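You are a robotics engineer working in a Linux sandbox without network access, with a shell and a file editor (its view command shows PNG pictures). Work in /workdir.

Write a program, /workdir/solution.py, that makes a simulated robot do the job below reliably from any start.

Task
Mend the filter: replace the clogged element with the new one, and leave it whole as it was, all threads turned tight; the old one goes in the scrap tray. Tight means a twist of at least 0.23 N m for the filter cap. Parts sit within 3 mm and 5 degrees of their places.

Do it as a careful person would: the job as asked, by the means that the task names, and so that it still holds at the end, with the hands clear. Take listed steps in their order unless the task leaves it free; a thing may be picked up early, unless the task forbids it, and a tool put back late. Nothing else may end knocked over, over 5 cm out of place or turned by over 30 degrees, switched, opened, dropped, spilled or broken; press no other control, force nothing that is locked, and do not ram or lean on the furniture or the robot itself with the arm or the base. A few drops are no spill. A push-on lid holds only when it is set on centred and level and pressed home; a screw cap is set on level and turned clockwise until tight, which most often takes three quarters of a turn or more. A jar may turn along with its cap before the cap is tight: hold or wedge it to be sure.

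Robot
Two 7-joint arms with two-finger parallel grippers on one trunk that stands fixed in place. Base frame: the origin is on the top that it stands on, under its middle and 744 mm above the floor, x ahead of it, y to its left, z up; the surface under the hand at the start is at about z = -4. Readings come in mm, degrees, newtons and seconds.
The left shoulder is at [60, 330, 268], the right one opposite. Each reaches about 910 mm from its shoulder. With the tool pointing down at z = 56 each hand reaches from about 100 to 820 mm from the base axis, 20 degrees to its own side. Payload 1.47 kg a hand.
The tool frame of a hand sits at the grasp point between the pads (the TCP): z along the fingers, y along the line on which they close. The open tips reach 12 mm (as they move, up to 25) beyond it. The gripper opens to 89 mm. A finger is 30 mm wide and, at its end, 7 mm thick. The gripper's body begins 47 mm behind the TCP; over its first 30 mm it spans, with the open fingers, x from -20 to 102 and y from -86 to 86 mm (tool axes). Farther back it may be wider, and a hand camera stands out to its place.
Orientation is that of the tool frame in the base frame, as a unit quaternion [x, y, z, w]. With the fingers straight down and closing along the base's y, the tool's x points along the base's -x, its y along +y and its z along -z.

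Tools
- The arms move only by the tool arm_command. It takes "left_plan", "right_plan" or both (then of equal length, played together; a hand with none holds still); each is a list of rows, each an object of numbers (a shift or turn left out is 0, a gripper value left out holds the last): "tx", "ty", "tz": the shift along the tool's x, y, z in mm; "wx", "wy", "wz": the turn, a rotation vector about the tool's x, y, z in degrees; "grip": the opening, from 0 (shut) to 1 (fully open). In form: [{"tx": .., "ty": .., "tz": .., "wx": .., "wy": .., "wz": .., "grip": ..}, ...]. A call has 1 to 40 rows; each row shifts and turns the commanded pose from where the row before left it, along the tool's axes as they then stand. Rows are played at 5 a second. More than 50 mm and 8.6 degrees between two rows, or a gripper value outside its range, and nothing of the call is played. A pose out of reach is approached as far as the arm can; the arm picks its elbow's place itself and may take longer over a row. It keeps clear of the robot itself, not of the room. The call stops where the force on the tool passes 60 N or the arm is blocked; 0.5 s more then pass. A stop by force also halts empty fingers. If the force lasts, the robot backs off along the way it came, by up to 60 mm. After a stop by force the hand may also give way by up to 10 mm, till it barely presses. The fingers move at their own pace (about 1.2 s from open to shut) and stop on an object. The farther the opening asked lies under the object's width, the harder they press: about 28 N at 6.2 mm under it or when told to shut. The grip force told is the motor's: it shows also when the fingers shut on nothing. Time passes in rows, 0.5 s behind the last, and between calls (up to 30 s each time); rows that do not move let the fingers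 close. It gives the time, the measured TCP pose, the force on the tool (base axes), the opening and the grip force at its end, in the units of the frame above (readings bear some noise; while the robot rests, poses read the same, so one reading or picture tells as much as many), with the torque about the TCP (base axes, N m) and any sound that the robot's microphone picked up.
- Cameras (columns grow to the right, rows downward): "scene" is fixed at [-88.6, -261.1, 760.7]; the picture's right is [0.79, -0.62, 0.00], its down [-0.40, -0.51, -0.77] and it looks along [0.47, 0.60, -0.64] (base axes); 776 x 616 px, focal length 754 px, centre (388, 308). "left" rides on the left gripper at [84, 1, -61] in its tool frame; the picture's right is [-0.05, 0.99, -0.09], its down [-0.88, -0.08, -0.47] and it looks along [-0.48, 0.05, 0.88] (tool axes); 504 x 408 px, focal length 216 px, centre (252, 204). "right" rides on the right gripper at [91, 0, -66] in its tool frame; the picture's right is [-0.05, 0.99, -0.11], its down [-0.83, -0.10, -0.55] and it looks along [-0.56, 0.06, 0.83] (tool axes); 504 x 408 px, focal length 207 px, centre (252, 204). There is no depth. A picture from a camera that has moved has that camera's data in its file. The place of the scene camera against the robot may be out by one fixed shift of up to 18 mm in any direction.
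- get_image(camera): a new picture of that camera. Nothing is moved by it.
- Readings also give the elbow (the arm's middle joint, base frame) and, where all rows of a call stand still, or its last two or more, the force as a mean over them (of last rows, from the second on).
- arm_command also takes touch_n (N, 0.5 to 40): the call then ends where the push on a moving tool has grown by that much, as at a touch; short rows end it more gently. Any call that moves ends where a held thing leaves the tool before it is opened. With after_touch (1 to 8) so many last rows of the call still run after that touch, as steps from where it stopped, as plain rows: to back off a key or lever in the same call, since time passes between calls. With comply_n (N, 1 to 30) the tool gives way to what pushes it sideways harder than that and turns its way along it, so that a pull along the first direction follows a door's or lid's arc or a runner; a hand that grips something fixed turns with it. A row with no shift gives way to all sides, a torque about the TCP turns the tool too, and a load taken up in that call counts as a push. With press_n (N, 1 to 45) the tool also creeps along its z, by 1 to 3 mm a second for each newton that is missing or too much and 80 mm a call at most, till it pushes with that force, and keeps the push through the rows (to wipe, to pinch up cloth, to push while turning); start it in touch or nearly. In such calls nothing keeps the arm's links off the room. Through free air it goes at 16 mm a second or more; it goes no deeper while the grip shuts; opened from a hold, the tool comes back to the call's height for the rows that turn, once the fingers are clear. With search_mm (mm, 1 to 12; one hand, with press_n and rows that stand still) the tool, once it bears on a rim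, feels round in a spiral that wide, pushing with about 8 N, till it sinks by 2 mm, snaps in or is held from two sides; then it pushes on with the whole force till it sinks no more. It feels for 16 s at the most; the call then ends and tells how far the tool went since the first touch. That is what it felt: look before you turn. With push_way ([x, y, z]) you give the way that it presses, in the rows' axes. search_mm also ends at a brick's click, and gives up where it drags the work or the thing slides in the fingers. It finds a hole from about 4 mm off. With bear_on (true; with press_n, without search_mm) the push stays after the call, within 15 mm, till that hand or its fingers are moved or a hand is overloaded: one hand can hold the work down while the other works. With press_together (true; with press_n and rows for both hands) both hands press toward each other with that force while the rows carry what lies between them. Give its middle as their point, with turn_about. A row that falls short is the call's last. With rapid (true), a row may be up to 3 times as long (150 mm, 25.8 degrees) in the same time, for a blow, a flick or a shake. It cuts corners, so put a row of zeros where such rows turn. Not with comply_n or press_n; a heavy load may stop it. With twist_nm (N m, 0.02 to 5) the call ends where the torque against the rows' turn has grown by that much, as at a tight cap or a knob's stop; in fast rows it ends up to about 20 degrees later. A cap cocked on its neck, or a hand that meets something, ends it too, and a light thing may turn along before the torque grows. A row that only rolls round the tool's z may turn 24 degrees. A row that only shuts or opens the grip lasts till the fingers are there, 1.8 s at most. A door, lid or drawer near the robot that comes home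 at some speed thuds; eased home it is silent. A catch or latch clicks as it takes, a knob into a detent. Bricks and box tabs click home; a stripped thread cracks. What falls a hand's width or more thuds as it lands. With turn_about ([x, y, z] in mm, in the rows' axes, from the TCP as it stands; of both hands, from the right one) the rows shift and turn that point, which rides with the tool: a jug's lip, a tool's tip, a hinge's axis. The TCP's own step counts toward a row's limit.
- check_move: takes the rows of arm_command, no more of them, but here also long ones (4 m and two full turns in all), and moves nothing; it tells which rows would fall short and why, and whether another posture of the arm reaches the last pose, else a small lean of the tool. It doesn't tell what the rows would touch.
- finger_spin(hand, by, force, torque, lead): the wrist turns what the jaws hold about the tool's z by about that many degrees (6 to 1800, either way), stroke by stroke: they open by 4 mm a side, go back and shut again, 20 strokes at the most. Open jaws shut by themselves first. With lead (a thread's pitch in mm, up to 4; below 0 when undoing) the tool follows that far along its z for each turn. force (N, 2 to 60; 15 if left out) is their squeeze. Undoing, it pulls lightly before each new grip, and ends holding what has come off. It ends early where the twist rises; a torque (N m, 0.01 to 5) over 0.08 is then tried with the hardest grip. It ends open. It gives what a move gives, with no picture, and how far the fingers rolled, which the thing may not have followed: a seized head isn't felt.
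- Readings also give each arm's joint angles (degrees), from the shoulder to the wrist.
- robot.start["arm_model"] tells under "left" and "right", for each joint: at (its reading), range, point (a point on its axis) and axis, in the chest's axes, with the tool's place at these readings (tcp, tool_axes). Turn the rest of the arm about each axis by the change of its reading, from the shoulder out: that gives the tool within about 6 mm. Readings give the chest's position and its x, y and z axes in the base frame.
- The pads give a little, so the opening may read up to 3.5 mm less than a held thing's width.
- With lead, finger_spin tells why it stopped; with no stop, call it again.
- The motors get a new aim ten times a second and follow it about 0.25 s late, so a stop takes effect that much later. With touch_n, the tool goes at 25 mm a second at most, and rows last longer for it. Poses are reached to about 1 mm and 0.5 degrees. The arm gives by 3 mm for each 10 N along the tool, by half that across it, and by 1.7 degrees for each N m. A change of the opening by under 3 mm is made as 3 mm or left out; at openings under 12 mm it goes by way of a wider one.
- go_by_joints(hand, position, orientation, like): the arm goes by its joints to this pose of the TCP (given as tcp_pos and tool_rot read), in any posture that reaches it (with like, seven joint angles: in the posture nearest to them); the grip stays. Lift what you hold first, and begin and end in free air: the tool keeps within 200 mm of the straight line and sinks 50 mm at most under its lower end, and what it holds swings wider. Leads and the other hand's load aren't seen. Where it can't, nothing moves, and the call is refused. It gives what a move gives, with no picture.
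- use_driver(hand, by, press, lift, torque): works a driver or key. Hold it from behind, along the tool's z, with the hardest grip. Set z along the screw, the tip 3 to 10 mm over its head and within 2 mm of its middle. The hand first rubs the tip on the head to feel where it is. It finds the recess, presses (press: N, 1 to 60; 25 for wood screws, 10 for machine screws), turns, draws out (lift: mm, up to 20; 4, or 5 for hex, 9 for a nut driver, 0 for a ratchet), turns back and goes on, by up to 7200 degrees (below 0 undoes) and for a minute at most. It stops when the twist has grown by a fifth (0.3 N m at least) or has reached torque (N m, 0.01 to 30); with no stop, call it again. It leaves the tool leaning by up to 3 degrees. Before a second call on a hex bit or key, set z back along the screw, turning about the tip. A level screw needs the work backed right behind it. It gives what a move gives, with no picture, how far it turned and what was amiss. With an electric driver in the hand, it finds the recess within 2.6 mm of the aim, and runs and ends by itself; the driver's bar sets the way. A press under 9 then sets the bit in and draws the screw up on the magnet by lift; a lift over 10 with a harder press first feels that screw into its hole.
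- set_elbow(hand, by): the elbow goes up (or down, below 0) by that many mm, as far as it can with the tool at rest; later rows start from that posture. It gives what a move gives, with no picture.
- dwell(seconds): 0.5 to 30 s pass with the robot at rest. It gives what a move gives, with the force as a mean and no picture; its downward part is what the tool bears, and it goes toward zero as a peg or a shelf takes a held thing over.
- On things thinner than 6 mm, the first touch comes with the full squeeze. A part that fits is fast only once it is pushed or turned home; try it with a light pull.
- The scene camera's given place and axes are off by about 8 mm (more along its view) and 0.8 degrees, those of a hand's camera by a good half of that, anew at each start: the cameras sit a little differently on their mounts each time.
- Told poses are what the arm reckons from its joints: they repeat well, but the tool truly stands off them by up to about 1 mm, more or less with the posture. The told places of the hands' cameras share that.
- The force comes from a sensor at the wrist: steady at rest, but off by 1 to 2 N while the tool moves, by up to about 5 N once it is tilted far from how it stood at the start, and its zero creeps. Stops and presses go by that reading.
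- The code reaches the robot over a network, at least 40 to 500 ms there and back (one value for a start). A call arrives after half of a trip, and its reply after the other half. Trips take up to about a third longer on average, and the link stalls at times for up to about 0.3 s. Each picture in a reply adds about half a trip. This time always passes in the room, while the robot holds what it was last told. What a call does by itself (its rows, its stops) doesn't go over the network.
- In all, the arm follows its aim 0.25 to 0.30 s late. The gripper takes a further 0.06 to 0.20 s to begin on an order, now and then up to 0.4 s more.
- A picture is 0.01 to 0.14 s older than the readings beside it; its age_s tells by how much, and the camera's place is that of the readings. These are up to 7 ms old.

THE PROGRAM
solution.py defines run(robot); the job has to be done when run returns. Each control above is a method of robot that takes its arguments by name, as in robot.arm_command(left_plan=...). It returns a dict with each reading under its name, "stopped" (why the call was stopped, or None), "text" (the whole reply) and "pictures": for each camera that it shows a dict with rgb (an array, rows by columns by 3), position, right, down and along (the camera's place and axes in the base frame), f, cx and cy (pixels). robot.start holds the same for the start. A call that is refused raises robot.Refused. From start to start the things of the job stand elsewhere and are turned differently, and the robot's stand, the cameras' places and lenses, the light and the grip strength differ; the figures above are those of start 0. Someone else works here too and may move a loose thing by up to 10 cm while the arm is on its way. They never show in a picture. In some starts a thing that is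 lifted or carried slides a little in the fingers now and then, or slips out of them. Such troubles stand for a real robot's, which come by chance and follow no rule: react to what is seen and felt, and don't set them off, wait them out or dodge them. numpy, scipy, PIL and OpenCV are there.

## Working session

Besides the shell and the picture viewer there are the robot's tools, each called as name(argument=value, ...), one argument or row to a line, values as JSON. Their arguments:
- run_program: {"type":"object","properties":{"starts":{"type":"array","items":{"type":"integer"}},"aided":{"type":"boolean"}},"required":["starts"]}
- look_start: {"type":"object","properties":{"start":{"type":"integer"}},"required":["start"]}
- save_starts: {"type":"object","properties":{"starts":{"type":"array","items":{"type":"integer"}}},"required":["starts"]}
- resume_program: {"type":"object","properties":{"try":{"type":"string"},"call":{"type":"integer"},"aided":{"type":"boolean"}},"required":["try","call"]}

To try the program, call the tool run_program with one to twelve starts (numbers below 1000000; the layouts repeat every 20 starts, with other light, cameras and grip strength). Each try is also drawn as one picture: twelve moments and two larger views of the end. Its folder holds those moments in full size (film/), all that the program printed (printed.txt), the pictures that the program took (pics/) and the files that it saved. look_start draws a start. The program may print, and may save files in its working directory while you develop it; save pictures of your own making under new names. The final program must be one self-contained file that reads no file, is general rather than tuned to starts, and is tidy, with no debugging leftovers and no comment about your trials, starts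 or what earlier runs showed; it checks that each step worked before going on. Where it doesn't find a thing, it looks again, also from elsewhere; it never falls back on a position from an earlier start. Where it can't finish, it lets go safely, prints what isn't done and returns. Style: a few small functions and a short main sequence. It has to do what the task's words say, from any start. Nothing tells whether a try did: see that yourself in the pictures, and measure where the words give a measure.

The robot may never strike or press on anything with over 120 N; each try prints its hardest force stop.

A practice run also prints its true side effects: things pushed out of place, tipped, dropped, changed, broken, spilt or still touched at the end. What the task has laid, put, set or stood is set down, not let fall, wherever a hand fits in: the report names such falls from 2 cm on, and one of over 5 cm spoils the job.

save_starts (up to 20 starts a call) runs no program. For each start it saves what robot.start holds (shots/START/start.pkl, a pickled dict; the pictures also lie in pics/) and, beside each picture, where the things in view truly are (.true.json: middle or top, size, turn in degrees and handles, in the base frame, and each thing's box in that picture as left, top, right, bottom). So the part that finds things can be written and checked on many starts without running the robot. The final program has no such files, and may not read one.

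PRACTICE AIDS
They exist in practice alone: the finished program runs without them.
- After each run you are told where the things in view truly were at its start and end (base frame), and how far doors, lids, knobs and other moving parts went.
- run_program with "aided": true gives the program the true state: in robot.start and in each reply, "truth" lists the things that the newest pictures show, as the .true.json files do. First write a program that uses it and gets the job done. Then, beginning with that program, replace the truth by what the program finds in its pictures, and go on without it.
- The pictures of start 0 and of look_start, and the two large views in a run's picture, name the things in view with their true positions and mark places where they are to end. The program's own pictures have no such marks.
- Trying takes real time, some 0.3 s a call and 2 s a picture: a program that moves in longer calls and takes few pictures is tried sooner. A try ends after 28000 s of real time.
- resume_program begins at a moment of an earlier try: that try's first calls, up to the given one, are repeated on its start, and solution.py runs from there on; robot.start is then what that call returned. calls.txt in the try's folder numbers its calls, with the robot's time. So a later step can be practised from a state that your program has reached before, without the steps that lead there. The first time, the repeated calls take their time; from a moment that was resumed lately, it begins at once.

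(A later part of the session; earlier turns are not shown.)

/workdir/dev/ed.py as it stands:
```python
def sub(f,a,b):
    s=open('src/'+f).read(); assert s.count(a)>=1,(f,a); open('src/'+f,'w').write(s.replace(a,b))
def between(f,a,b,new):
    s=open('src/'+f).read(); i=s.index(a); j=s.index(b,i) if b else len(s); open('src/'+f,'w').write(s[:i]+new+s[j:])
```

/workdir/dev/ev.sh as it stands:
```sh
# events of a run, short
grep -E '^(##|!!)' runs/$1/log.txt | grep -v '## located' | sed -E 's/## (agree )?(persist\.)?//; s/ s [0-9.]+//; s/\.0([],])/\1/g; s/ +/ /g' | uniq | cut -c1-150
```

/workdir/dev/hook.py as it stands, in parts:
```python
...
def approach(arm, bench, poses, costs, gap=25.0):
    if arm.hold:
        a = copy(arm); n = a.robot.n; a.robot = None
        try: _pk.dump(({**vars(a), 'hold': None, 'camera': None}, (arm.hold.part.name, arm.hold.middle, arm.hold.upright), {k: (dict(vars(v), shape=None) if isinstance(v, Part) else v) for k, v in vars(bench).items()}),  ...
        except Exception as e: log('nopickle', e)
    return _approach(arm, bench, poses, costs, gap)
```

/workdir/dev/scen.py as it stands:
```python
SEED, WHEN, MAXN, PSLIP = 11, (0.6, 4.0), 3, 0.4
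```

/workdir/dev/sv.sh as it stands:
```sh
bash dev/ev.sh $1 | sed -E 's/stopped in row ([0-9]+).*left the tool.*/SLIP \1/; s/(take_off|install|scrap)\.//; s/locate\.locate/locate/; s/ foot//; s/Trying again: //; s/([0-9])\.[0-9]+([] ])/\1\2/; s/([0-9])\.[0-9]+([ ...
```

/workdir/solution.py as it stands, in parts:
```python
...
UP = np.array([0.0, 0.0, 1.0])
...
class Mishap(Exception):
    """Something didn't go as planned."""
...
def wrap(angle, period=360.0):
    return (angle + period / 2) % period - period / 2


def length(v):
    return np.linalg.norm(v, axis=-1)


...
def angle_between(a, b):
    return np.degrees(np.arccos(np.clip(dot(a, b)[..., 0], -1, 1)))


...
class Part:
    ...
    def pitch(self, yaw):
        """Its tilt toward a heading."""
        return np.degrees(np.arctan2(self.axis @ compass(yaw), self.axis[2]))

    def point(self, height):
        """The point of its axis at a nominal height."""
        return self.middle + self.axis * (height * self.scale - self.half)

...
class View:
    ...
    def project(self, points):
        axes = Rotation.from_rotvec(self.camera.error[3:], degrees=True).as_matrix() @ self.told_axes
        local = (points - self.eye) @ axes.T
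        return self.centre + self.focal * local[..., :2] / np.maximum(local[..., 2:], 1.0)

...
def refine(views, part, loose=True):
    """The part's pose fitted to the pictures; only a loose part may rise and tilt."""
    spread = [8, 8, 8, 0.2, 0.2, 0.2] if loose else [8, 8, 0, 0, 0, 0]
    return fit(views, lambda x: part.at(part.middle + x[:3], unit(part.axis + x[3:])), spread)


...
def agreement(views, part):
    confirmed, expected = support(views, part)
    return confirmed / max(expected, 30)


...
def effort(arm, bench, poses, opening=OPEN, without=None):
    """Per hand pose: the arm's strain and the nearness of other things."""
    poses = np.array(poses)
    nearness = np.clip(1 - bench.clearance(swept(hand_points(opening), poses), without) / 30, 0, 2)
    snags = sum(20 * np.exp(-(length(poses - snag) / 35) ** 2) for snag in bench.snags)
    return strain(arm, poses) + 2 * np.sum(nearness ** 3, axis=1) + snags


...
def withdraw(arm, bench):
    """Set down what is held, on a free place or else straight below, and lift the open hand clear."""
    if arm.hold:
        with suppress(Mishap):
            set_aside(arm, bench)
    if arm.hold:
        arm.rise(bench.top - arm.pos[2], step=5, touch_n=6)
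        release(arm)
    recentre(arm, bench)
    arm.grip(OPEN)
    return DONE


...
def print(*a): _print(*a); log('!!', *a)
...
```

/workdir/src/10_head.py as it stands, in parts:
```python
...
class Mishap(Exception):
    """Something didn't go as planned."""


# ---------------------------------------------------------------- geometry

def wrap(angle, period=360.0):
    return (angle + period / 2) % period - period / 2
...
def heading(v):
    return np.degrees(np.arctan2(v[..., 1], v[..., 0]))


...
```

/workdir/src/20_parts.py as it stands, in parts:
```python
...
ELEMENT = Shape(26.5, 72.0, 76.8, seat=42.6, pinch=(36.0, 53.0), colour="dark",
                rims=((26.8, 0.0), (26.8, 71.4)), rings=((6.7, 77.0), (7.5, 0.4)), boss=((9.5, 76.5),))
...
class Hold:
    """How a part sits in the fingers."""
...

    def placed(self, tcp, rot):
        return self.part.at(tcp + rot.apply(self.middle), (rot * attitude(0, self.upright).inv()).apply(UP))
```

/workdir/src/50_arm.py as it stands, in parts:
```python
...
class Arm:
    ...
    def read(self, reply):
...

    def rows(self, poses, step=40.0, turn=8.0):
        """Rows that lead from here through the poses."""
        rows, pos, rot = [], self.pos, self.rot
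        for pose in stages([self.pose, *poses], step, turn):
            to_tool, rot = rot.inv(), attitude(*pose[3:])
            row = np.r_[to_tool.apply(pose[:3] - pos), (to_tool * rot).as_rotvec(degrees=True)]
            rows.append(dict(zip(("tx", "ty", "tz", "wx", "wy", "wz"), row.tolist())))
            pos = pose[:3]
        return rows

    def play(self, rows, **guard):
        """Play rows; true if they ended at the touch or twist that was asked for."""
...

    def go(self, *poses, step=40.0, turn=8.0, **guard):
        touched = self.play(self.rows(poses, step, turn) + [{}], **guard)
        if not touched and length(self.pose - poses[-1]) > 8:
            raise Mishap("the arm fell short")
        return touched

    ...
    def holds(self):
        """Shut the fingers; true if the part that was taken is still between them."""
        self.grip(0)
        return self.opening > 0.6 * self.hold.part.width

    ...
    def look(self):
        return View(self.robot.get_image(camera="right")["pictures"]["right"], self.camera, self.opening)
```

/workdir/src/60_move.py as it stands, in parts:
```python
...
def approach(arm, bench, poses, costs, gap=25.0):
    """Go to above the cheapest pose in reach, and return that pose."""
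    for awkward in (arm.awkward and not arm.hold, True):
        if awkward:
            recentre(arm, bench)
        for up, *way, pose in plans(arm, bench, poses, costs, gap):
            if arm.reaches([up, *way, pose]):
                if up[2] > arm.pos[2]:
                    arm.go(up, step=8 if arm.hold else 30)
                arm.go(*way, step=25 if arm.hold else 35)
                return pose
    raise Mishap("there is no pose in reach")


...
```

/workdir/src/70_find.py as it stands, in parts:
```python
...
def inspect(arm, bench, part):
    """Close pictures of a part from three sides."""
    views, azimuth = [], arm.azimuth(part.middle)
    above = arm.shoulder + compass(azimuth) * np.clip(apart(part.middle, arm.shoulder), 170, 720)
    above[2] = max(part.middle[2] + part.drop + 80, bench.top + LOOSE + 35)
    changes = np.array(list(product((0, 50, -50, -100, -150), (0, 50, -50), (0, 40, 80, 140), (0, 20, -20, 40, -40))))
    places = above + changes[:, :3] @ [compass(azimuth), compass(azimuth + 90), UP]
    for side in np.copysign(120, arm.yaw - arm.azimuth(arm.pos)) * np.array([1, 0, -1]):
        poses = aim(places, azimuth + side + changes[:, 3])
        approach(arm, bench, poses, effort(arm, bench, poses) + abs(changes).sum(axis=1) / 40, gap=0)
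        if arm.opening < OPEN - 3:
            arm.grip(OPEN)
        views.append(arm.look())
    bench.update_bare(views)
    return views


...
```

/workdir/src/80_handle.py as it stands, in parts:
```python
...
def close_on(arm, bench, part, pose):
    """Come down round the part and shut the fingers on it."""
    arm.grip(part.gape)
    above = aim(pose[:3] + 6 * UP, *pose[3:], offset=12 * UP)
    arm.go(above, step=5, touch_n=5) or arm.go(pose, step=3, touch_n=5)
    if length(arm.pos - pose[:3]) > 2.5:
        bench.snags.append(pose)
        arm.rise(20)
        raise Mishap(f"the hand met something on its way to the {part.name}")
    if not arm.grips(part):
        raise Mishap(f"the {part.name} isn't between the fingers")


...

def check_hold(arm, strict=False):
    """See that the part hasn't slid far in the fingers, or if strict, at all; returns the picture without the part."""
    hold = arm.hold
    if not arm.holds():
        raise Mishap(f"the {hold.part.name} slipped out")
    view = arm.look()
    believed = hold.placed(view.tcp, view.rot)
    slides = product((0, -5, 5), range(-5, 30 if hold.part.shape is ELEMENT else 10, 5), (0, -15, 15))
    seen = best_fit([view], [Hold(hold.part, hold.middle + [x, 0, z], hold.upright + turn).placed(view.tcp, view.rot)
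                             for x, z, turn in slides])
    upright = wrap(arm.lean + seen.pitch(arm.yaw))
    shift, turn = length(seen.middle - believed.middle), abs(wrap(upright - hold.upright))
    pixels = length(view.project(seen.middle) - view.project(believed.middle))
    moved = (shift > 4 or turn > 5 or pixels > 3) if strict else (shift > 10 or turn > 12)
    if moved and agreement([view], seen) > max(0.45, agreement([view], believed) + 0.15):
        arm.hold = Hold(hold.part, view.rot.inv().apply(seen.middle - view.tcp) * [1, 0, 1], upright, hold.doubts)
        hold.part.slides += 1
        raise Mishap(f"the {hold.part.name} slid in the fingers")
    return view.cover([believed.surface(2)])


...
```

```bash
cd /workdir && cat dev/t36.py; echo ------; cat dev/t37.py; echo ------; cat dev/t38.py; echo ------; cat dev/t39.py; echo -----; cat dev/ed.py; cat dev/mk.sh; ls dev; ls | head -50
```

```text
import sys; __name__='x'
exec(open('/workdir/dev/t8.py').read())
def holds(d):
    cam=camera_of(d); View(load(sorted(glob.glob(d+'/*.pkl'))[0]),cam,89)
    L=open(d+'/log.txt').read().split('\n'); l=[x for x in L if x.startswith('## stock cap')][0]
    cam.error=arr(re.search(r'cam \[(.*?)\]',l)[1]); s=float(re.search(r' s (\S+)',l)[1])
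    sts=sorted(int(f.split('st')[-1][:-3]) for f in glob.glob(d+'/st[0-9]*.pk'))
    for i,l in enumerate(L):
        if 'check_hold PIC' in l:
            n=int(l.split()[0]); f=glob.glob(d+'/%03d_*.pkl'%n)
            if not f: continue
            p=load(f[0]); v=View(p,cam,p['width']); _,h,_=load(d+'/st%03d.pk'%max(k for k in sts if k<n))
            o=[o for k,o in p['truth'].items() if h[0] in k][0]
            yield n,l.split()[1],v,Hold(Part(h[0],SH[h[0]],None,UP,s),h[1],h[2]),o
if len(sys.argv)>1 and sys.argv[0].endswith('t36.py'):
    ims=[]
    for n,w,v,hold,o in holds('/workdir/runs/'+sys.argv[1]):
        if hold.part.name!='clogged element' or len(ims)>=4: continue
        bel=hold.placed(v.tcp,v.rot)
        seen=best_fit([v],[Hold(hold.part,hold.middle+[x,0,z],hold.upright+t).placed(v.tcp,v.rot) for x,z,t in product((0,-5,5),range(-5,30,5),(0,-15,15))])
        near=refine([v],bel)
        print(n,w,hold.middle,hold.upright,[(q.middle-bel.middle,q.tilt.round(1),agreement([v],q).round(2),merit([v],q).round(1)) for q in (bel,near,seen)])
        ims+=[overlay(v,[q],(140,170,380,408),2) for q in (bel,seen)]
    sheet(ims,4)
------
import sys; B=sys.argv; sys.argv=['x']
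exec(open('/workdir/dev/t36.py').read())
out=[]
for d in sorted(glob.glob('/workdir/runs/'+B[1])):
    for n,w,v,hold,o in holds(d):
        bel=hold.placed(v.tcp,v.rot); sh=hold.part.shape
        fits=[bel]+[refine([v],Hold(hold.part,hold.middle+[x,0,z],hold.upright+t).placed(v.tcp,v.rot)) for x,z,t in product((0,-5,5),range(-5,30 if sh is ELEMENT else 10,5),(0,-15,15))]
        yaw=heading(v.rot.apply([0,1,0]))+90
        rows=[(length(q.middle-bel.middle),abs(wrap(q.pitch(yaw)-bel.pitch(yaw))),length(v.project(q.middle)-v.project(bel.middle)),*support([v],q),q.axis[2],length(q.point(sh.height/2)-o['centre']),abs(q.tilt-o['tilt'])) for q in fits]
        out.append((d[-12:],n,w,hold.part.name,hold.upright,np.array(rows)))
    pickle.dump(out,open('/workdir/dev/holds_%s.pkl'%B[2],'wb'))
------
import pickle,numpy as np
np.set_printoptions(precision=2,suppress=True,linewidth=200)
D=pickle.load(open('/workdir/dev/holds_a.pkl','rb'))+pickle.load(open('/workdir/dev/holds_b.pkl','rb')); print(len(D))
for d,n,w,name,up,R in D:
    strict=w=='install.check_hold'
    A=R[:,3]/np.maximum(R[:,4],30); M=R[:,3]-.35*R[:,4]+6*R[:,5]
    def moved(r): return (r[0]>4 or r[1]>5 or r[2]>3) if strict else (r[0]>10 or r[1]>12)
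    k=1+M[1:].argmax(); old=moved(R[k]) and A[k]>max(.45,A[0]+.15)
    j=1+(A-R[:,0]/100-R[:,1]/200)[1:].argmax(); new=moved(R[j]) and A[j]>max(.45,A[0]+.15)
    real=(R[0,6]>3 or R[0,7]>4) if strict else (R[0,6]>7 or R[0,7]>9)
    if old or new or real: print(d[:4]+d[-3:],n,w[:9],name[:8],'up %d'%up,'true',R[0,6:],'A0 %.2f'%A[0],'| old',int(old),R[k,:3],'%.2f'%A[k],'err',R[k,6:],'| new',int(new),*((R[j,:3],'%.2f'%A[j],'err',R[j,6:]) if abs(R[j,6]-R[k,6])>.5 else ()))
------
import sys; B=sys.argv; sys.argv=['x']
exec(open('/workdir/dev/t36.py').read())
ims=[]
for n,w,v,hold,o in holds('/workdir/runs/036_start321'):
    if n not in (284,291): continue
    bel=hold.placed(v.tcp,v.rot); pad=UP*12
    fits=[refine([v],Hold(hold.part,pad+Rotation.from_euler('y',-t,degrees=True).apply(hold.middle-pad)+[x,0,z],hold.upright+t).placed(v.tcp,v.rot)) for x,z,t in product((0,-6,6),(0,5,12,22),range(-60,61,15))]
    fits.sort(key=lambda q:-agreement([v],q)); print(o)
    for q in fits[:4]: print(n,q.middle,q.tilt,agreement([v],q))
    ims+=[overlay(v,[q],(140,170,380,408),2) for q in (bel,fits[0])]
sheet(ims,4)
import pickle
D=pickle.load(open('/workdir/dev/holds_a.pkl','rb'))+pickle.load(open('/workdir/dev/holds_b.pkl','rb'))
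r=sorted((round((R[1:,3]/np.maximum(R[1:,4],30))[R[1:,0]<5].max(initial=0),2),d[-3:],n,name[:5],int(up),w[:9]) for d,n,w,name,up,R in D)
print([' '.join(map(str,x)) for x in r[:14]])
-----
def sub(f,a,b):
    s=open('src/'+f).read(); assert s.count(a)>=1,(f,a); open('src/'+f,'w').write(s.replace(a,b))
def between(f,a,b,new):
    s=open('src/'+f).read(); i=s.index(a); j=s.index(b,i) if b else len(s); open('src/'+f,'w').write(s[:i]+new+s[j:])
cd /workdir; cat src/*.py dev/hook.py "$@" > solution.py && python -c "import solution"; rm -f log.txt; python -m pyflakes solution.py 2>/dev/null | head; date
a1.py
cal.pkl
cal2.pkl
cal3.pkl
col.py
cs.py
depth.py
e1.py
e2.py
e3.py
e4.py
e5.py
e6.py
e7.py
ed.py
ev.sh
fin.py
gh.py
holds_a.pkl
holds_b.pkl
hook.py
inj.py
jt.sh
lg.sh
lib0.py
lying.pkl
mk.sh
mkset.py
mont.py
off.py
pk.py
scen.py
slip.py
smoke.py
st.py
sv.sh
t1.py
t10.py
t11.py
t12.py
t13.py
t14.py
t15.py
t16.py
t17.py
t18.py
t19.py
t2.py
t20.py
t21.py
t22.py
t23.py
t24.py
t25.py
t26.py
t27.py
t28.py
t29.py
t3.py
t30.py
t31.py
t32.py
t33.py
t34.py
t35.py
t36.py
t37.py
t38.py
t39.py
t4.py
t5.py
t6.py
t7.py
t8.py
t9.py
tray.py
undo.py
bak
dev
pics
runs
shots
solution.py
src
start0
```

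```bash
cd /workdir && cat > dev/e8.py <<'EOF'
exec(open('dev/ed.py').read())
sub('20_parts.py','''    def placed(self, tcp, rot):
''','''    def slid(self, aside, along, turn):
        """The hold after the part has swung about the pads and slid between them."""
        swung = 12 * UP + Rotation.from_euler("y", -turn, degrees=True).apply(self.middle - 12 * UP)
        return Hold(self.part, swung + [aside, 0, along], self.upright + turn)

    def placed(self, tcp, rot):
''')
between('80_handle.py','def check_hold(','    upright = wrap(arm.lean','''def seen_in_hand(view, hold):
    """The held part's pose in a picture; of poses that fit about alike, the nearest to the believed one."""
    def credit(part):
        change = length(part.middle - believed.middle) / 100 + angle_between(part.axis, believed.axis) / 200
        return agreement([view], part) - min(change, 0.2)

    believed, long = hold.placed(view.tcp, view.rot), hold.part.shape is ELEMENT
    slides = product((0, -5, 5), *(((0, 5, 12, 22), range(-60, 61, 15)) if long else ((0, -5, 5), (0, -15, 15))))
    return max((refine([view], hold.slid(*slide).placed(view.tcp, view.rot)) for slide in slides), key=credit)


def check_hold(arm, strict=False):
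    """See that the part hasn't slid far in the fingers, or if strict, at all; returns the picture without the part."""
    hold = arm.hold
    if not arm.holds():
        raise Mishap(f"the {hold.part.name} slipped out")
    view = arm.look()
    believed, seen = hold.placed(view.tcp, view.rot), seen_in_hand(view, hold)
''')
sub('50_arm.py','step=40.0, turn=8.0):','step=40.0, turn=7.4):')
sub('50_arm.py','''    def go(self, *poses, step=40.0, turn=8.0, **guard):
        touched = self.play(self.rows(poses, step, turn) + [{}], **guard)''','''    def go(self, *poses, step=40.0, **guard):
        touched = self.play(self.rows(poses, step) + [{}], **guard)''')
sub('80_handle.py','''    """Come down round the part and shut the fingers on it."""
''','''    """Come down round the part and shut the fingers on it; where the hand has snagged before, less deep will do."""
''')
sub('80_handle.py','''    if length(arm.pos - pose[:3]) > 2.5:
''','''    snags = sum(length(snag[:3] - pose[:3]) < 40 for snag in bench.snags)
    if length(arm.pos - pose[:3]) > 2.5 + 4 * min(snags, 3) * (part.shape is ELEMENT or part.tilt > 45):
''')
sub('70_find.py','''        approach(arm, bench, poses, effort(arm, bench, poses) + abs(changes).sum(axis=1) / 40, gap=0)
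''','''        with suppress(Mishap):
            approach(arm, bench, poses, effort(arm, bench, poses) + abs(changes).sum(axis=1) / 40, gap=0)
''')
EOF
python dev/e8.py && grep -n "turn=" src/*.py dev/hook.py dev/slip.py dev/scen.py | head; cat src/*.py > solution.py; cat dev/t8.py | head -40; cat dev/hook.py
```

```text
src/50_arm.py:28:    def rows(self, poses, step=40.0, turn=7.4):
# flip margins on recorded inspect triples
exec(open('/workdir/dev/off.py').read())
import re
USE_LOG=False
SH={'cap':CAP,'retainer':RETAINER,'strainer':STRAINER,'clogged element':ELEMENT,'new element':ELEMENT}
def arr(s): return np.array(s.split(),float)
def triples(d):
    cam=camera_of(d); fs=sorted(glob.glob(d+'/*.pkl'),key=lambda f:int(f.split('/')[-1].split('_')[0])); View(load(fs[0]),cam,89); pend=[]; b=Bench()
    byn={int(f.split('/')[-1].split('_')[0]):f for f in fs}
    for l in open(d+'/log.txt'):
        if l.startswith('## stock cap'):
            cam.error=arr(re.search(r'cam \[(.*?)\]',l)[1]); b.top=float(re.search(r'top (\S+)',l)[1]); s=float(re.search(r' s (\S+)',l)[1])
            b.housing.move_to(b.housing.at(np.r_[arr(re.search(r'foot \[(.*?)\]',l)[1])[:2],b.top+36*s],UP,s))
        if 'inspect PIC' in l: pend.append(int(l.split()[0]))
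        m=re.match(r'## agree \S*locate (.*) foot \[(.*?)\]',l)
        if m:
            if any(n not in byn for n in pend): return
            ps=[load(byn[n]) for n in pend]; n=pend[0]; pend=[]
            o=[o for k,o in ps[-1]['truth'].items() if m[1] in k][0]
            part=Part(m[1],SH[m[1]],None,UP,s); part.middle=np.array(o['centre'],float)-UP*(part.shape.height-part.shape.body)*s/2*np.cos(np.radians(o['tilt']))
            o=dict(o,foot=arr(m[2]),A=float(re.search(r' A (\S+)',l)[1]),seen_tilt=float(re.search(r'tilt (\S+)',l)[1]))
            if USE_LOG and (o['A']<.6 or apart(o['foot'],part.middle)>60): part.middle=o['foot']+UP*part.half*np.cos(np.radians(o['seen_tilt']))
            yield n,b,part,o,b.screened([View(p,cam,p['width']) for p in ps],part)
if __name__=='__main__':
  for d in sorted(glob.glob('/workdir/runs/'+sys.argv[1]+'*')):
    for n,b,part,o,views in triples(d):
        if 5<o['tilt']<175: continue
        r=[refine(views,part.at(part.middle,s*UP)) for s in (1,-1)]
        print(d[-7:],n,part.name,o['tilt'],np.round([np.dot(support(views,p),[1,-.35]) for p in r]),np.array([agreement(views,p) for p in r]))

# ---- dev recorder
import pickle as _pk, sys as _sys, time as _time
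_LOG = open('log.txt', 'w'); TRUTH = {}
np.set_printoptions(precision=2, suppress=True, linewidth=200)
_print = print
def log(*a): _print(*a, file=_LOG); _LOG.flush()
def _where():
    f = _sys._getframe(2); out = []
    while f and f.f_code.co_name != 'run':
        if f.f_code.co_name not in ('play', 'go', 'look', '<lambda>', '<listcomp>', 'wrapped', 'work', '_play2') and f.f_code.co_name not in out[-1:]: out.append(f.f_code.co_name)
        f = f.f_back
    return '.'.join(out[::-1][-3:])
class _Rec:
    def __init__(s, robot):
        s._r = robot; s.start = robot.start; s.Refused = robot.Refused; s.n = 0; s.last = robot.start; s._upd(robot.start)
        _pk.dump({k: v for k, v in robot.start.items()}, open('start.pk', 'wb'))
    def _upd(s, r):
        for o in r.get('truth', []): TRUTH[o['name']] = o
    def __getattr__(s, name):
        def call(**k):
            r = getattr(s._r, name)(**k); s.n += 1; s._upd(r); w = _where()
            if name == 'get_image':
                p = dict(r['pictures'][k['camera']]); p.update(truth=dict(TRUTH), width=s.last['right_gripper_width'], side=k['camera'], tcp=np.array(s.last['right_tcp_pos']), rot=s.last['right_tool_rot'])
                _pk.dump(p, open(f'{s.n:03d}_{w}.pkl', 'wb')); log(s.n, w, 'PIC')
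            elif name == 'check_move': log(s.n, w, 'CHECK', r['text'][:200].replace('\n', ' '))
            else:
                s.last = r
                extra = {k: str(v)[:150] for k, v in r.items() if not k.startswith(('left_', 'right_', 'chest', 'stopped in', 'right joints', 'left joints')) and k not in ('t', 'text', 'pictures', 'truth', 'stopped', 'arm_model')}
                log(s.n, w, 't', r['t'], r['right_tcp_pos'], 'F', r['right_force'], 'Tz', r['right_wrist_torque'][2], 'w', r['right_gripper_width'], r['right_gripper_force'], 'j', np.round(r['right_joint angles']).astype(int).tolist(), (r['stopped'] or '')[:60], extra or '')
            return r
        return call
_NAMES = {'cap': 'filter cap'}
def _true(part):
    for k, o in TRUTH.items():
        if part.name in k and 'centre' in o: return o
def _say(tag, part, *more):
    o = _true(part)
    if part.middle is None: return log('##', tag, part.name, None)
    log('##', tag, part.name, 'foot', part.point(0), 'tilt %.1f s %.3f' % (part.tilt, part.scale), *more, '| true', o and (o['centre'][:2], o['foot_top_z'], o['tilt']))
def _wrap(name, after):
    f = globals()[name]
    def wrapped(*a, **k):
        r = f(*a, **k); after(r, *a); return r
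    globals()[name] = wrapped
_wrap('agreement', lambda r, views, part: 'recognise' in _where() or _say('agree ' + _where(), part, 'A %.2f' % r))
_wrap('locate', lambda r, arm, bench, part: _say('located', part))
_wrap('take_stock', lambda r, arm, bench: (_say('stock', bench.cap, 'top', bench.top, 'cam', arm.camera.error), _say('stock', bench.new)))
_wrap('lower', lambda r, arm, pose: log('## lower', round(r, 2), arm.pos - pose[:3]))
_wrap('feel', lambda r, *a: log('## feel', round(r, 2)))
def _map(r, arm, bench, *a):
    h = bench.heights(); im = np.dstack([bench.bare * 120, bench.bare * 120 + np.sqrt(h) * 9 * (bench.bulk == 0), bench.bare * 120 + np.sqrt(h) * 7]).astype(np.uint8)
    cv2.imwrite(f'map{arm.robot.n:03d}.png', im)
_wrap('handy_places', _map)
def print(*a): _print(*a); log('!!', *a)
_run = run
def run(robot):
    try: _run(_Rec(robot))
    except Exception as e:
        import traceback; log(traceback.format_exc()); _print('CRASH', repr(e)[:200])
_approach = approach
def approach(arm, bench, poses, costs, gap=25.0):
    if arm.hold:
        a = copy(arm); n = a.robot.n; a.robot = None
        try: _pk.dump(({**vars(a), 'hold': None, 'camera': None}, (arm.hold.part.name, arm.hold.middle, arm.hold.upright), {k: (dict(vars(v), shape=None) if isinstance(v, Part) else v) for k, v in vars(bench).items()}), open(f'st{n:03d}.pk', 'wb'))
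        except Exception as e: log('nopickle', e)
    return _approach(arm, bench, poses, costs, gap)
```

```bash
cd /workdir && cat > dev/e9.py <<'EOF'
exec(open('dev/ed.py').read())
sub('80_handle.py',' * (part.shape is ELEMENT or part.tilt > 45):',':')
sub('10_head.py','''    """Something didn't go as planned."""
''','''    """Something didn't go as planned."""


class OutOfReach(Mishap):
    """The arm can't get there."""
''')
sub('60_move.py','raise Mishap("there is no pose in reach")','raise OutOfReach("there is no pose in reach")')
sub('70_find.py','with suppress(Mishap):','with suppress(OutOfReach):')
EOF
python dev/e9.py; cat src/*.py > solution.py; cat dev/off.py | head -20
cat > dev/t40.py <<'EOF'
import sys,time; B=sys.argv; sys.argv=['x']
exec(open('/workdir/dev/t36.py').read())
k=0;T=0
for d in sorted(glob.glob('/workdir/runs/'+B[1])):
    for n,w,v,hold,o in holds(d):
        bel=hold.placed(v.tcp,v.rot); sh=hold.part.shape; strict=w=='install.check_hold'
        t=time.time(); q=seen_in_hand(v,hold); T=max(T,time.time()-t); k+=1
        yaw=heading(v.rot.apply([0,1,0]))+90
        r=(length(q.middle-bel.middle),abs(wrap(q.pitch(yaw)-bel.pitch(yaw))),length(v.project(q.middle)-v.project(bel.middle)))
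        err=lambda q:np.array((length(q.point(sh.height/2)-o['centre']),abs(q.tilt-o['tilt'])))
        moved=(r[0]>4 or r[1]>5 or r[2]>3) if strict else (r[0]>10 or r[1]>12)
        A,A0=agreement([v],q),agreement([v],bel); new=moved and A>max(.45,A0+.15)
        e=err(bel); real=(e[0]>3 or e[1]>4) if strict else (e[0]>7 or e[1]>9)
        if new or real: print(d[-12:],n,w[:9],hold.part.name[:8],'up %d'%hold.upright,'true',e,'A0 %.2f'%A0,'| new',int(new),np.array(r),'%.2f'%A,'err',err(q),flush=True)
print(k,'max time',T)
EOF
(timeout 560 python dev/t40.py '036*' > /tmp/a.txt 2>&1 &  timeout 560 python dev/t40.py '037*' > /tmp/b.txt 2>&1; wait); cat /tmp/a.txt /tmp/b.txt
```

```text
import pickle,glob,sys,types
src=''.join(open(f).read() for f in sorted(glob.glob('/workdir/src/*.py')))
exec(src)
def load(f): return pickle.load(open(f,'rb'))
def old_camera(d):
    ps=[load(f) for f in sorted(glob.glob(d+'/*.pkl'))]
    ps=[p for p in ps if p['side']=='right']
    c=types.SimpleNamespace()
    c.place=np.median([Rotation.from_quat(p['rot']).inv().apply(p['position']-p['tcp']) for p in ps],0)
    c.axes=np.median([Rotation.from_quat(p['rot']).inv().apply([p['right'],p['down'],p['along']]) for p in ps],0)
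    c.table=np.median(ps[0]['rgb'][:180].reshape(-1,3),0).astype(np.float32); c.error=np.zeros(6)
    return c
def overlay(view, parts, box=(140,70,360,310), sc=3, extra=None, label=''):
    im=np.clip((view.rgb/1.6)**.7*255,0,255).astype(np.uint8)
    im=cv2.resize(im[box[1]:box[3],box[0]:box[2]],None,fx=sc,fy=sc,interpolation=cv2.INTER_CUBIC)
    m=cv2.resize(view.clear[box[1]:box[3],box[0]:box[2]],None,fx=sc,fy=sc,interpolation=cv2.INTER_NEAREST).astype(np.uint8)
    cv2.drawContours(im,cv2.findContours(m,cv2.RETR_LIST,cv2.CHAIN_APPROX_NONE)[0],-1,(0,120,255),1)
    for part in parts:
        P,_,k=edges(part,view.eye)
        for uv,kk in zip((view.project(P)-box[:2]+.5)*sc-.5,k):
036_start321 284 install.c new elem up 0 true [26.77 51.24] A0 0.12 | new 1 [25.48 51.02 38.11] 0.67 err [7.03 0.38]
036_start321 291 install.s new elem up -28 true [25.68 22.72] A0 0.52 | new 1 [26.05 23.42 11.09] 0.77 err [0.88 0.6 ]
036_start321 496 install.c cap up 0 true [3.15 0.45] A0 0.66 | new 0 [1.54 0.27 1.64] 0.85 err [1.78 0.17]
036_start325 245 install.s new elem up -29 true [ 7.89 14.79] A0 0.53 | new 0 [3.98 6.88 6.21] 0.65 err [7.62 7.95]
036_start325 362 install.c retainer up 0 true [3.27 0.48] A0 0.10 | new 1 [3.02 2.17 4.55] 0.93 err [0.61 2.09]
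101 max time 1.8534207344055176
037_start340 97 take_off. cap up 0 true [8.58 0.23] A0 0.43 | new 0 [7.56 0.73 5.47] 0.90 err [1.22 0.9 ]
037_start340 105 take_off. cap up 0 true [9.15 0.38] A0 0.47 | new 0 [7.72 0.41 5.53] 0.91 err [1.44 0.27]
037_start353 396 install.s retainer up -136 true [1.84 1.75] A0 0.66 | new 1 [ 1.84 20.06  2.44] 0.91 err [ 0.55 18.74]
037_start358 199 take_off. retainer up 66 true [  0.96 177.6 ] A0 0.43 | new 0 [1.15 0.53 1.53] 0.99 err [  0.98 176.04]
037_start358 341 scrap.set clogged  up -31 true [ 7.27 16.69] A0 0.52 | new 1 [ 5.73 15.78  3.8 ] 0.81 err [1.03 1.23]
037_start358 379 scrap.set clogged  up -31 true [ 6.81 15.76] A0 0.53 | new 1 [ 5.43 14.23  3.82] 0.79 err [1.08 1.57]
037_start358 417 scrap.set clogged  up -31 true [ 6.59 15.63] A0 0.56 | new 1 [ 5.13 14.76  3.89] 0.81 err [1.1  1.35]
037_start358 490 scrap.set clogged  up -31 true [ 6.34 15.82] A0 0.63 | new 1 [ 6.53 16.37  3.44] 0.82 err [1.02 0.42]
110 max time 1.8616862297058105
```

```bash
cd /workdir && bash dev/sv.sh 037_start358 | cut -c1-170 | head -70; timeout 280 python dev/smoke.py 2 2>&1 | tail -8
```

```text
feel -4.26
feel 145.64
take_stock.measure_filter cap [305 6 55] tilt 0.0 A 0.89 | ([305, 7], [54, 145], 0)
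stock cap [305 6 55] tilt 0.0 top -4.258639865002145 cam [ 3.57 -5.5 -8.24 -0.14 -0.37 -0.26] | ([305, 7], [54, 145], 0)
stock new [331 176 -14] tilt 6.0 | ([326, 181], [-4, 67], 0)
locate cap [305 6 55] tilt 0.1 A 0.88 | ([305, 7], [54, 145], 0)
lower 1 [ 0 -0.48 1]
locate cap [220 149 -3] tilt 0.3 A 0.91 | ([220, 150], [-4, 87], 0)
locate retainer [305 6 111] tilt 1.5 A 0.98 | ([305, 7], [112, 124], 0)
!! INJECT slip retainer [355 59 136]
!! injected slip of the retainer
locate retainer [325 69 -15] tilt 78.1 A 0.46 | ([374, -59], [-7, 32], 90)
locate retainer [380 -59 12] tilt 91.5 A 0.86 | ([374, -59], [-7, 32], 90)
lower 0 [0 0.31 0]
locate retainer [ 301 -284 11] tilt 91.9 A 0.83 | ([300, -289], [-8, 31], 90)
lower 1 [ 0 -0.21 1]
locate retainer [ 540 -589 7] tilt 179.9 A 0.94 | ([540, -590], [-4, 8], 180)
lower -0 [ 0 -0.34 -0]
locate retainer [ 406 -589 12] tilt 91.6 A 0.86 | ([402, -592], [-6, 31], 90)
lower 0 [ 0 -1.01 0]
locate retainer [ 480 -590 -3] tilt 0.6 A 0.96 | ([480, -590], [-4, 8], 0)
locate strainer [305 5 101] tilt 0.2 A 0.87 | ([305, 6], [101, 117], 0)
lower -0 [ 0 0.96 -0]
locate strainer [420 190 -3] tilt 0.4 A 0.89 | ([420, 191], [-4, 11], 0)
locate clogged [306 6 35] tilt 0.5 A 0.85 | ([305, 7], [34, 106], 0)
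check_hold clogged [ 166 -141 41] tilt 17.1 A 0.74 | ([165, -145], [41, 112], 0)
check_hold clogged [ 165 -144 40] tilt 0.1 A 0.55 | ([165, -145], [41, 112], 0)
!! the clogged slid in the fingers
set_aside.check_hold clogged [ 299 -273 41] tilt 15.8 A 0.81 | ([302, -263], [31, 119], 17)
set_aside.check_hold clogged [ 300 -269 40] tilt 0.3 A 0.52 | ([302, -263], [31, 119], 17)
!! the clogged slid in the fingers
lower 0 [0 0.66 0]
locate clogged [ 301 -209 -3] tilt 0.1 A 0.97 | ([301, -209], [-4, 67], 0)
check_hold clogged [ 166 -143 41] tilt 16.4 A 0.75 | ([165, -145], [40, 111], 0)
check_hold clogged [ 165 -145 39] tilt 0.5 A 0.49 | ([165, -145], [40, 111], 0)
!! the clogged slid in the fingers
set_aside.check_hold clogged [ 238 -312 40] tilt 14.9 A 0.80 | ([244, -305], [30, 118], 16)
set_aside.check_hold clogged [ 240 -310 39] tilt 0.2 A 0.51 | ([244, -305], [30, 118], 16)
!! the clogged slid in the fingers
lower 0 [0 0.13 0]
locate clogged [ 320 -129 -3] tilt 0.1 A 0.94 | ([320, -130], [-4, 67], 0)
check_hold clogged [ 167 -141 41] tilt 17.0 A 0.74 | ([166, -145], [40, 112], 0)
check_hold clogged [ 166 -144 40] tilt 0.3 A 0.53 | ([166, -145], [40, 112], 0)
!! the clogged slid in the fingers
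set_aside.check_hold clogged [ 300 -273 39] tilt 14.8 A 0.81 | ([303, -264], [30, 117], 16)
set_aside.check_hold clogged [ 301 -270 39] tilt 0.4 A 0.56 | ([303, -264], [30, 117], 16)
!! the clogged slid in the fingers
lower 1 [-0 0.19 1]
locate clogged [ 300 -250 -3] tilt 0.1 A 0.96 | ([300, -250], [-4, 67], 0)
!! INJECT slip clogged [ 242 -202 101]
!! injected slip of the clogged
locate clogged [ 298 -220 24] tilt 108.3 A 0.35 | ([301, -250], [-4, 67], 0)
locate clogged [ 301 -250 -3] tilt 0.1 A 0.96 | ([301, -250], [-4, 67], 0)
check_hold clogged [ 166 -142 41] tilt 16.3 A 0.75 | ([165, -145], [40, 111], 0)
check_hold clogged [ 165 -145 39] tilt 0.3 A 0.51 | ([165, -145], [40, 111], 0)
!! the clogged slid in the fingers
set_aside.check_hold clogged [ 277 -388 40] tilt 16.5 A 0.83 | ([284, -395], [30, 118], 16)
set_aside.check_hold clogged [ 279 -390 39] tilt 0.2 A 0.63 | ([284, -395], [30, 118], 16)
!! the clogged slid in the fingers
lower 1 [ 0 -0.89 1]
locate clogged [ 300 -411 -3] tilt 0.1 A 0.97 | ([301, -411], [-4, 67], 0)
lower 0 [ 0 -0.12 0]
locate clogged [ 166 -145 0] tilt 0.1 A 0.90 | ([166, -145], [0, 71], 0)
locate new [326 180 -3] tilt 0.2 A 0.92 | ([326, 181], [-4, 67], 0)
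!! INJECT slip new [326 181 176]
!! injected slip of the new
locate new [340 164 -3] tilt 0.1 A 0.90 | ([341, 165], [-4, 67], 0)
locate clogged [ 166. -145 0] tilt 0.2 A 0.88 | ([166, -145], [0, 71], 0)
locate new [341 165. -3] tilt 0.1 A 0.91 | ([341, 165], [-4, 67], 0)
lower 0 [0 0.73 0]
Trying again: the new element isn't to be found
Trying again: the new element isn't to be found
Trying again: the new element isn't to be found
Trying again: the new element isn't to be found
Trying again: the new element isn't to be found
Trying again: the new element isn't to be found
Not done: fit the new element; refit the strainer; refit the retainer; set the cap on; screw the cap tight
2170 calls
```

```bash
cd /workdir && cat src/*.py > solution.py && rm -rf bak/src7 && cp -r src bak/src7 && python - <<'EOF'
import ast,re,collections
s=open('solution.py').read(); t=ast.parse(s)
print(len(s.split('\n')),'lines; long:',[i+1 for i,l in enumerate(s.split('\n')) if len(l)>120])
words=collections.Counter(re.findall(r'[A-Za-z_][A-Za-z_0-9]*',re.sub(r'""".*?"""|#.*?\n','',s,flags=re.S)))
defs=set()
for n in ast.walk(t):
    if isinstance(n,(ast.FunctionDef,ast.ClassDef)): defs.add(n.name)
    if isinstance(n,ast.Name) and isinstance(n.ctx,ast.Store): defs.add(n.id)
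    if isinstance(n,ast.Attribute) and isinstance(n.ctx,ast.Store): defs.add(n.attr)
    if isinstance(n,ast.alias): defs.add(n.asname or n.name)
    if isinstance(n,ast.arg): defs.add(n.arg)
print('once:',[d for d in defs if words[d]<2])
for f in ast.walk(t):
    if isinstance(f,ast.FunctionDef):
        st={n.id for n in ast.walk(f) if isinstance(n,ast.Name) and isinstance(n.ctx,ast.Store)}|{a.arg for a in f.args.args}
        ld={n.id for n in ast.walk(f) if isinstance(n,ast.Name) and isinstance(n.ctx,ast.Load)}
        if st-ld-{'_','self'}: print(f.name,st-ld-{'_','self'})
print(re.findall(r'open\(|truth|pickle|imwrite',s))
EOF
```

```text
1363 lines; long: []
once: []
park_left_arm {'bench'}
[]
```

run_program(
  starts=[400,401,402,403,404,405,406,407,408,411,413,418],
)

```text
start 400: the program ran to its end; ended at 758 s after 402 calls; force stops 0; side effects: none; picture: runs/038_start400/film.png
truly, at the start (base frame, mm): new element middle [270.0, 303.0, 32.0], turned -62.0 degrees; filter cap middle [291.0, 160.0, 103.0], turned 177.0 degrees; diesel scrap top [379.0, 22.0, 0.0], turned -79.0 degrees; scrap tray middle [379.0, 22.0, 8.0], turned -79.0 degrees; leaflet middle [578.0, 255.0, 121.0], turned -94.0 degrees
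truly, at the end (base frame, mm): new element middle [291.0, 160.0, 72.0], turned -114.0 degrees; filter cap middle [291.0, 160.0, 101.0], turned -12.0 degrees; clogged element middle [380.0, 25.0, 36.0], turned -85.0 degrees; diesel scrap top [380.0, 22.0, 0.0], turned -79.0 degrees; scrap tray middle [380.0, 22.0, 8.0], turned -79.0 degrees
The filter is mended.

start 401: the program ran to its end; ended at 773 s after 416 calls; force stops 0; side effects: none; picture: runs/038_start401/film.png
truly, at the start (base frame, mm): new element middle [220.0, 249.0, 37.0], turned -85.0 degrees; filter cap middle [245.0, 57.0, 109.0], turned -93.0 degrees; diesel scrap top [258.0, -142.0, 3.0], turned -64.0 degrees; leaflet middle [534.0, -79.0, 135.0], turned -99.0 degrees; scrap tray middle [258.0, -142.0, 11.0], turned -64.0 degrees
truly, at the end (base frame, mm): new element middle [245.0, 57.0, 78.0], turned 10.0 degrees; filter cap middle [245.0, 57.0, 109.0], turned -65.0 degrees; clogged element middle [261.0, -145.0, 41.0], turned -115.0 degrees; diesel scrap top [258.0, -142.0, 3.0], turned -64.0 degrees; leaflet middle [534.0, -79.0, 135.0], turned -99.0 degrees; scrap tray middle [258.0, -142.0, 11.0], turned -64.0 degrees
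The filter is mended.

start 402: the program ran to its end; ended at 747 s after 405 calls; force stops 0; side effects: none; picture: runs/038_start402/film.png
truly, at the start (base frame, mm): new element middle [248.0, 217.0, 35.0], turned -62.0 degrees; filter cap middle [240.0, 88.0, 114.0], turned 160.0 degrees; diesel scrap top [170.0, -172.0, -2.0], turned -129.0 degrees; leaflet middle [549.0, -45.0, 122.0], turned -79.0 degrees
truly, at the end (base frame, mm): new element middle [240.0, 89.0, 79.0], turned -67.0 degrees; filter cap middle [240.0, 88.0, 112.0], turned -19.0 degrees; clogged element middle [171.0, -175.0, 39.0], turned -103.0 degrees; diesel scrap top [170.0, -171.0, -2.0], turned -129.0 degrees; leaflet middle [549.0, -45.0, 122.0], turned -79.0 degrees; scrap tray middle [170.0, -171.0, 6.0], turned -129.0 degrees
The filter is mended.

start 403: the program ran to its end; ended at 844 s after 409 calls; force stops 0; side effects: none; picture: runs/038_start403/film.png
truly, at the start (base frame, mm): new element middle [204.0, 47.0, 33.0], turned 153.0 degrees; filter cap middle [318.0, -91.0, 113.0], turned -129.0 degrees; diesel scrap top [164.0, -174.0, -5.0], turned -53.0 degrees; leaflet middle [545.0, -92.0, 120.0], turned -107.0 degrees
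truly, at the end (base frame, mm): new element middle [319.0, -90.0, 77.0], turned 126.0 degrees; filter cap middle [318.0, -91.0, 110.0], turned 6.0 degrees; clogged element middle [161.0, -174.0, 36.0], turned -113.0 degrees; diesel scrap top [164.0, -174.0, -5.0], turned -53.0 degrees; leaflet middle [545.0, -92.0, 120.0], turned -107.0 degrees; scrap tray middle [164.0, -174.0, 3.0], turned -53.0 degrees
The filter is mended.

start 404: the program ran to its end; ended at 935 s after 458 calls; force stops 0; side effects: none; picture: runs/038_start404/film.png
truly, at the start (base frame, mm): new element middle [117.0, 116.0, 28.0], turned 55.0 degrees; filter cap middle [274.0, 120.0, 96.0], turned -86.0 degrees; diesel scrap top [135.0, -2.0, -3.0], turned -95.0 degrees; leaflet middle [491.0, 187.0, 130.0], turned -90.0 degrees; scrap tray middle [135.0, -2.0, 6.0], turned -95.0 degrees
truly, at the end (base frame, mm): new element middle [274.0, 120.0, 67.0], turned 37.0 degrees; filter cap middle [274.0, 120.0, 96.0], turned -60.0 degrees; clogged element middle [135.0, 1.0, 33.0], turned -148.0 degrees; diesel scrap top [135.0, -1.0, -3.0], turned -95.0 degrees; leaflet middle [491.0, 187.0, 130.0], turned -90.0 degrees; scrap tray middle [135.0, -1.0, 6.0], turned -95.0 degrees
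Trying again: the strainer isn't between the fingers
The filter is mended.

start 405: the program ran to its end; ended at 957 s after 499 calls; force stops 0; side effects: none; picture: runs/038_start405/film.png
truly, at the start (base frame, mm): new element middle [352.0, 145.0, 32.0], turned -95.0 degrees; filter cap middle [311.0, 35.0, 102.0], turned -81.0 degrees; diesel scrap top [257.0, -143.0, -1.0], turned -96.0 degrees; leaflet middle [612.0, 63.0, 119.0], turned -68.0 degrees; scrap tray middle [257.0, -143.0, 8.0], turned -96.0 degrees
truly, at the end (base frame, mm): new element middle [311.0, 35.0, 73.0], turned -83.0 degrees; filter cap middle [311.0, 35.0, 102.0], turned -13.0 degrees; clogged element middle [260.0, -144.0, 36.0], turned -90.0 degrees; diesel scrap top [257.0, -143.0, -1.0], turned -96.0 degrees; scrap tray middle [257.0, -143.0, 8.0], turned -96.0 degrees; leaflet middle [612.0, 63.0, 119.0], turned -68.0 degrees
Trying again: stopped in row 5 (right hand): the held thing left the tool; the commanded pose is now the measured one
Trying again: the clogged element slid in the fingers
Trying again: stopped in row 5 (right hand): the held thing left the tool; the commanded pose is now the measured one
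The filter is mended.

start 406: the program ran to its end; ended at 810 s after 459 calls; force stops 0; side effects: none; picture: runs/038_start406/film.png
truly, at the start (base frame, mm): new element middle [233.0, 207.0, 38.0], turned 95.0 degrees; filter cap middle [178.0, 78.0, 112.0], turned -75.0 degrees; diesel scrap top [151.0, -142.0, 2.0], turned -101.0 degrees; leaflet middle [439.0, 210.0, 134.0], turned -76.0 degrees
truly, at the end (base frame, mm): filter cap middle [178.0, 78.0, 112.0], turned -56.0 degrees; clogged element middle [150.0, -145.0, 41.0], turned -55.0 degrees; diesel scrap top [151.0, -142.0, 2.0], turned -101.0 degrees; leaflet middle [439.0, 210.0, 134.0], turned -76.0 degrees; scrap tray middle [151.0, -142.0, 10.0], turned -101.0 degrees
Trying again: the strainer isn't between the fingers
The filter is mended.

start 407: the program ran to its end; ended at 714 s after 411 calls; force stops 1, the hardest at 60 N; side effects: none; picture: runs/038_start407/film.png
truly, at the start (base frame, mm): new element middle [291.0, 237.0, 36.0], turned -55.0 degrees; filter cap middle [293.0, 33.0, 113.0], turned -93.0 degrees; diesel scrap top [175.0, -171.0, 0.0], turned -69.0 degrees; leaflet middle [506.0, 109.0, 132.0], turned -91.0 degrees; scrap tray middle [175.0, -171.0, 8.0], turned -69.0 degrees
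truly, at the end (base frame, mm): new element middle [294.0, 34.0, 80.0], turned -66.0 degrees; filter cap middle [293.0, 33.0, 113.0], turned -133.0 degrees; clogged element middle [175.0, -170.0, 40.0], turned -96.0 degrees; diesel scrap top [175.0, -171.0, 0.0], turned -69.0 degrees; leaflet middle [506.0, 109.0, 132.0], turned -91.0 degrees; scrap tray middle [175.0, -171.0, 8.0], turned -69.0 degrees
Trying again: stopped in row 1 (right hand): the force on the tool passed its limit at 60 N (the readings are from after the stop); the commanded pose is now the measured one
The filter is mended.

start 408: the program ran to its end; ended at 753 s after 450 calls; force stops 0; side effects: none; picture: runs/038_start408/film.png
truly, at the start (base frame, mm): new element middle [348.0, 191.0, 38.0], turned 57.0 degrees; filter cap middle [297.0, 18.0, 114.0], turned 95.0 degrees; diesel scrap top [239.0, -214.0, 4.0], turned -145.0 degrees; leaflet middle [633.0, -14.0, 139.0], turned -104.0 degrees; scrap tray middle [239.0, -214.0, 13.0], turned -145.0 degrees
truly, at the end (base frame, mm): new element middle [297.0, 18.0, 81.0], turned 51.0 degrees; filter cap middle [297.0, 18.0, 112.0], turned 180.0 degrees; clogged element middle [241.0, -215.0, 43.0], turned -130.0 degrees; diesel scrap top [239.0, -214.0, 4.0], turned -145.0 degrees; scrap tray middle [239.0, -214.0, 13.0], turned -145.0 degrees; leaflet middle [633.0, -14.0, 139.0], turned -104.0 degrees
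Trying again: stopped in row 6 (right hand): the held thing left the tool; the commanded pose is now the measured one
The filter is mended.

start 411: the program ran to its end; ended at 698 s after 405 calls; force stops 0; side effects: none; picture: runs/038_start411/film.png
truly, at the start (base frame, mm): new element middle [418.0, -11.0, 33.0], turned 7.0 degrees; filter cap middle [535.0, 24.0, 107.0], turned 111.0 degrees; diesel scrap top [798.0, -21.0, -1.0], turned -35.0 degrees
truly, at the end (base frame, mm): new element middle [534.0, 24.0, 75.0], turned 17.0 degrees; filter cap middle [535.0, 24.0, 106.0], turned 57.0 degrees; clogged element middle [801.0, -20.0, 37.0], turned -70.0 degrees; diesel scrap top [798.0, -21.0, -1.0], turned -35.0 degrees
The filter is mended.

start 413: the program ran to its end; ended at 869 s after 502 calls; force stops 0; side effects: none; picture: runs/038_start413/film.png
truly, at the start (base frame, mm): new element middle [178.0, 124.0, 38.0], turned 15.0 degrees; filter cap middle [243.0, 20.0, 113.0], turned 31.0 degrees; diesel scrap top [118.0, -168.0, 3.0], turned -94.0 degrees; leaflet middle [523.0, 116.0, 130.0], turned -107.0 degrees
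truly, at the end (base frame, mm): new element middle [243.0, 20.0, 80.0], turned -28.0 degrees; filter cap middle [243.0, 20.0, 112.0], turned 163.0 degrees; clogged element middle [116.0, -149.0, 42.0], turned -75.0 degrees; diesel scrap top [118.0, -168.0, 3.0], turned -94.0 degrees; leaflet middle [523.0, 116.0, 130.0], turned -107.0 degrees; scrap tray middle [118.0, -168.0, 12.0], turned -94.0 degrees
Trying again: stopped in row 7 (right hand): the held thing left the tool; the commanded pose is now the measured one
Trying again: stopped in row 7 (right hand): the held thing left the tool; the commanded pose is now the measured one
Trying again: the strainer isn't between the fingers
The filter is mended.

start 418: the program ran to its end; ended at 868 s after 420 calls; force stops 0; side effects: none; picture: runs/038_start418/film.png
truly, at the start (base frame, mm): new element middle [326.0, 181.0, 31.0], turned 92.0 degrees; filter cap middle [305.0, 7.0, 100.0], turned 86.0 degrees; diesel scrap top [164.0, -145.0, 0.0], turned -96.0 degrees; leaflet middle [536.0, -101.0, 131.0], turned -105.0 degrees; scrap tray middle [164.0, -145.0, 8.0], turned -96.0 degrees
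truly, at the end (base frame, mm): new element middle [306.0, 7.0, 70.0], turned 83.0 degrees; filter cap middle [305.0, 7.0, 98.0], turned -77.0 degrees; clogged element middle [165.0, -144.0, 35.0], turned -86.0 degrees; diesel scrap top [164.0, -144.0, 0.0], turned -96.0 degrees; leaflet middle [536.0, -101.0, 131.0], turned -105.0 degrees; scrap tray middle [164.0, -144.0, 8.0], turned -96.0 degrees
The filter is mended.
```

```bash
cd /workdir && cp solution.py bak/final2.py; ls runs/038_start407 | head; grep -n -i -B8 -A8 "limit\|stopped" runs/038_start407/calls.txt | cut -c1-200 | head -40; head -5 runs/038_start407/calls.txt | cut -c1-200
```

```text
calls.txt
film
film.png
pics
printed.txt
solution.py
1 1.2 s arm_command
2 7.2 s go_by_joints
3 9.4 s arm_command
4 10.5 s go_by_joints
5 11.3 s arm_command
```

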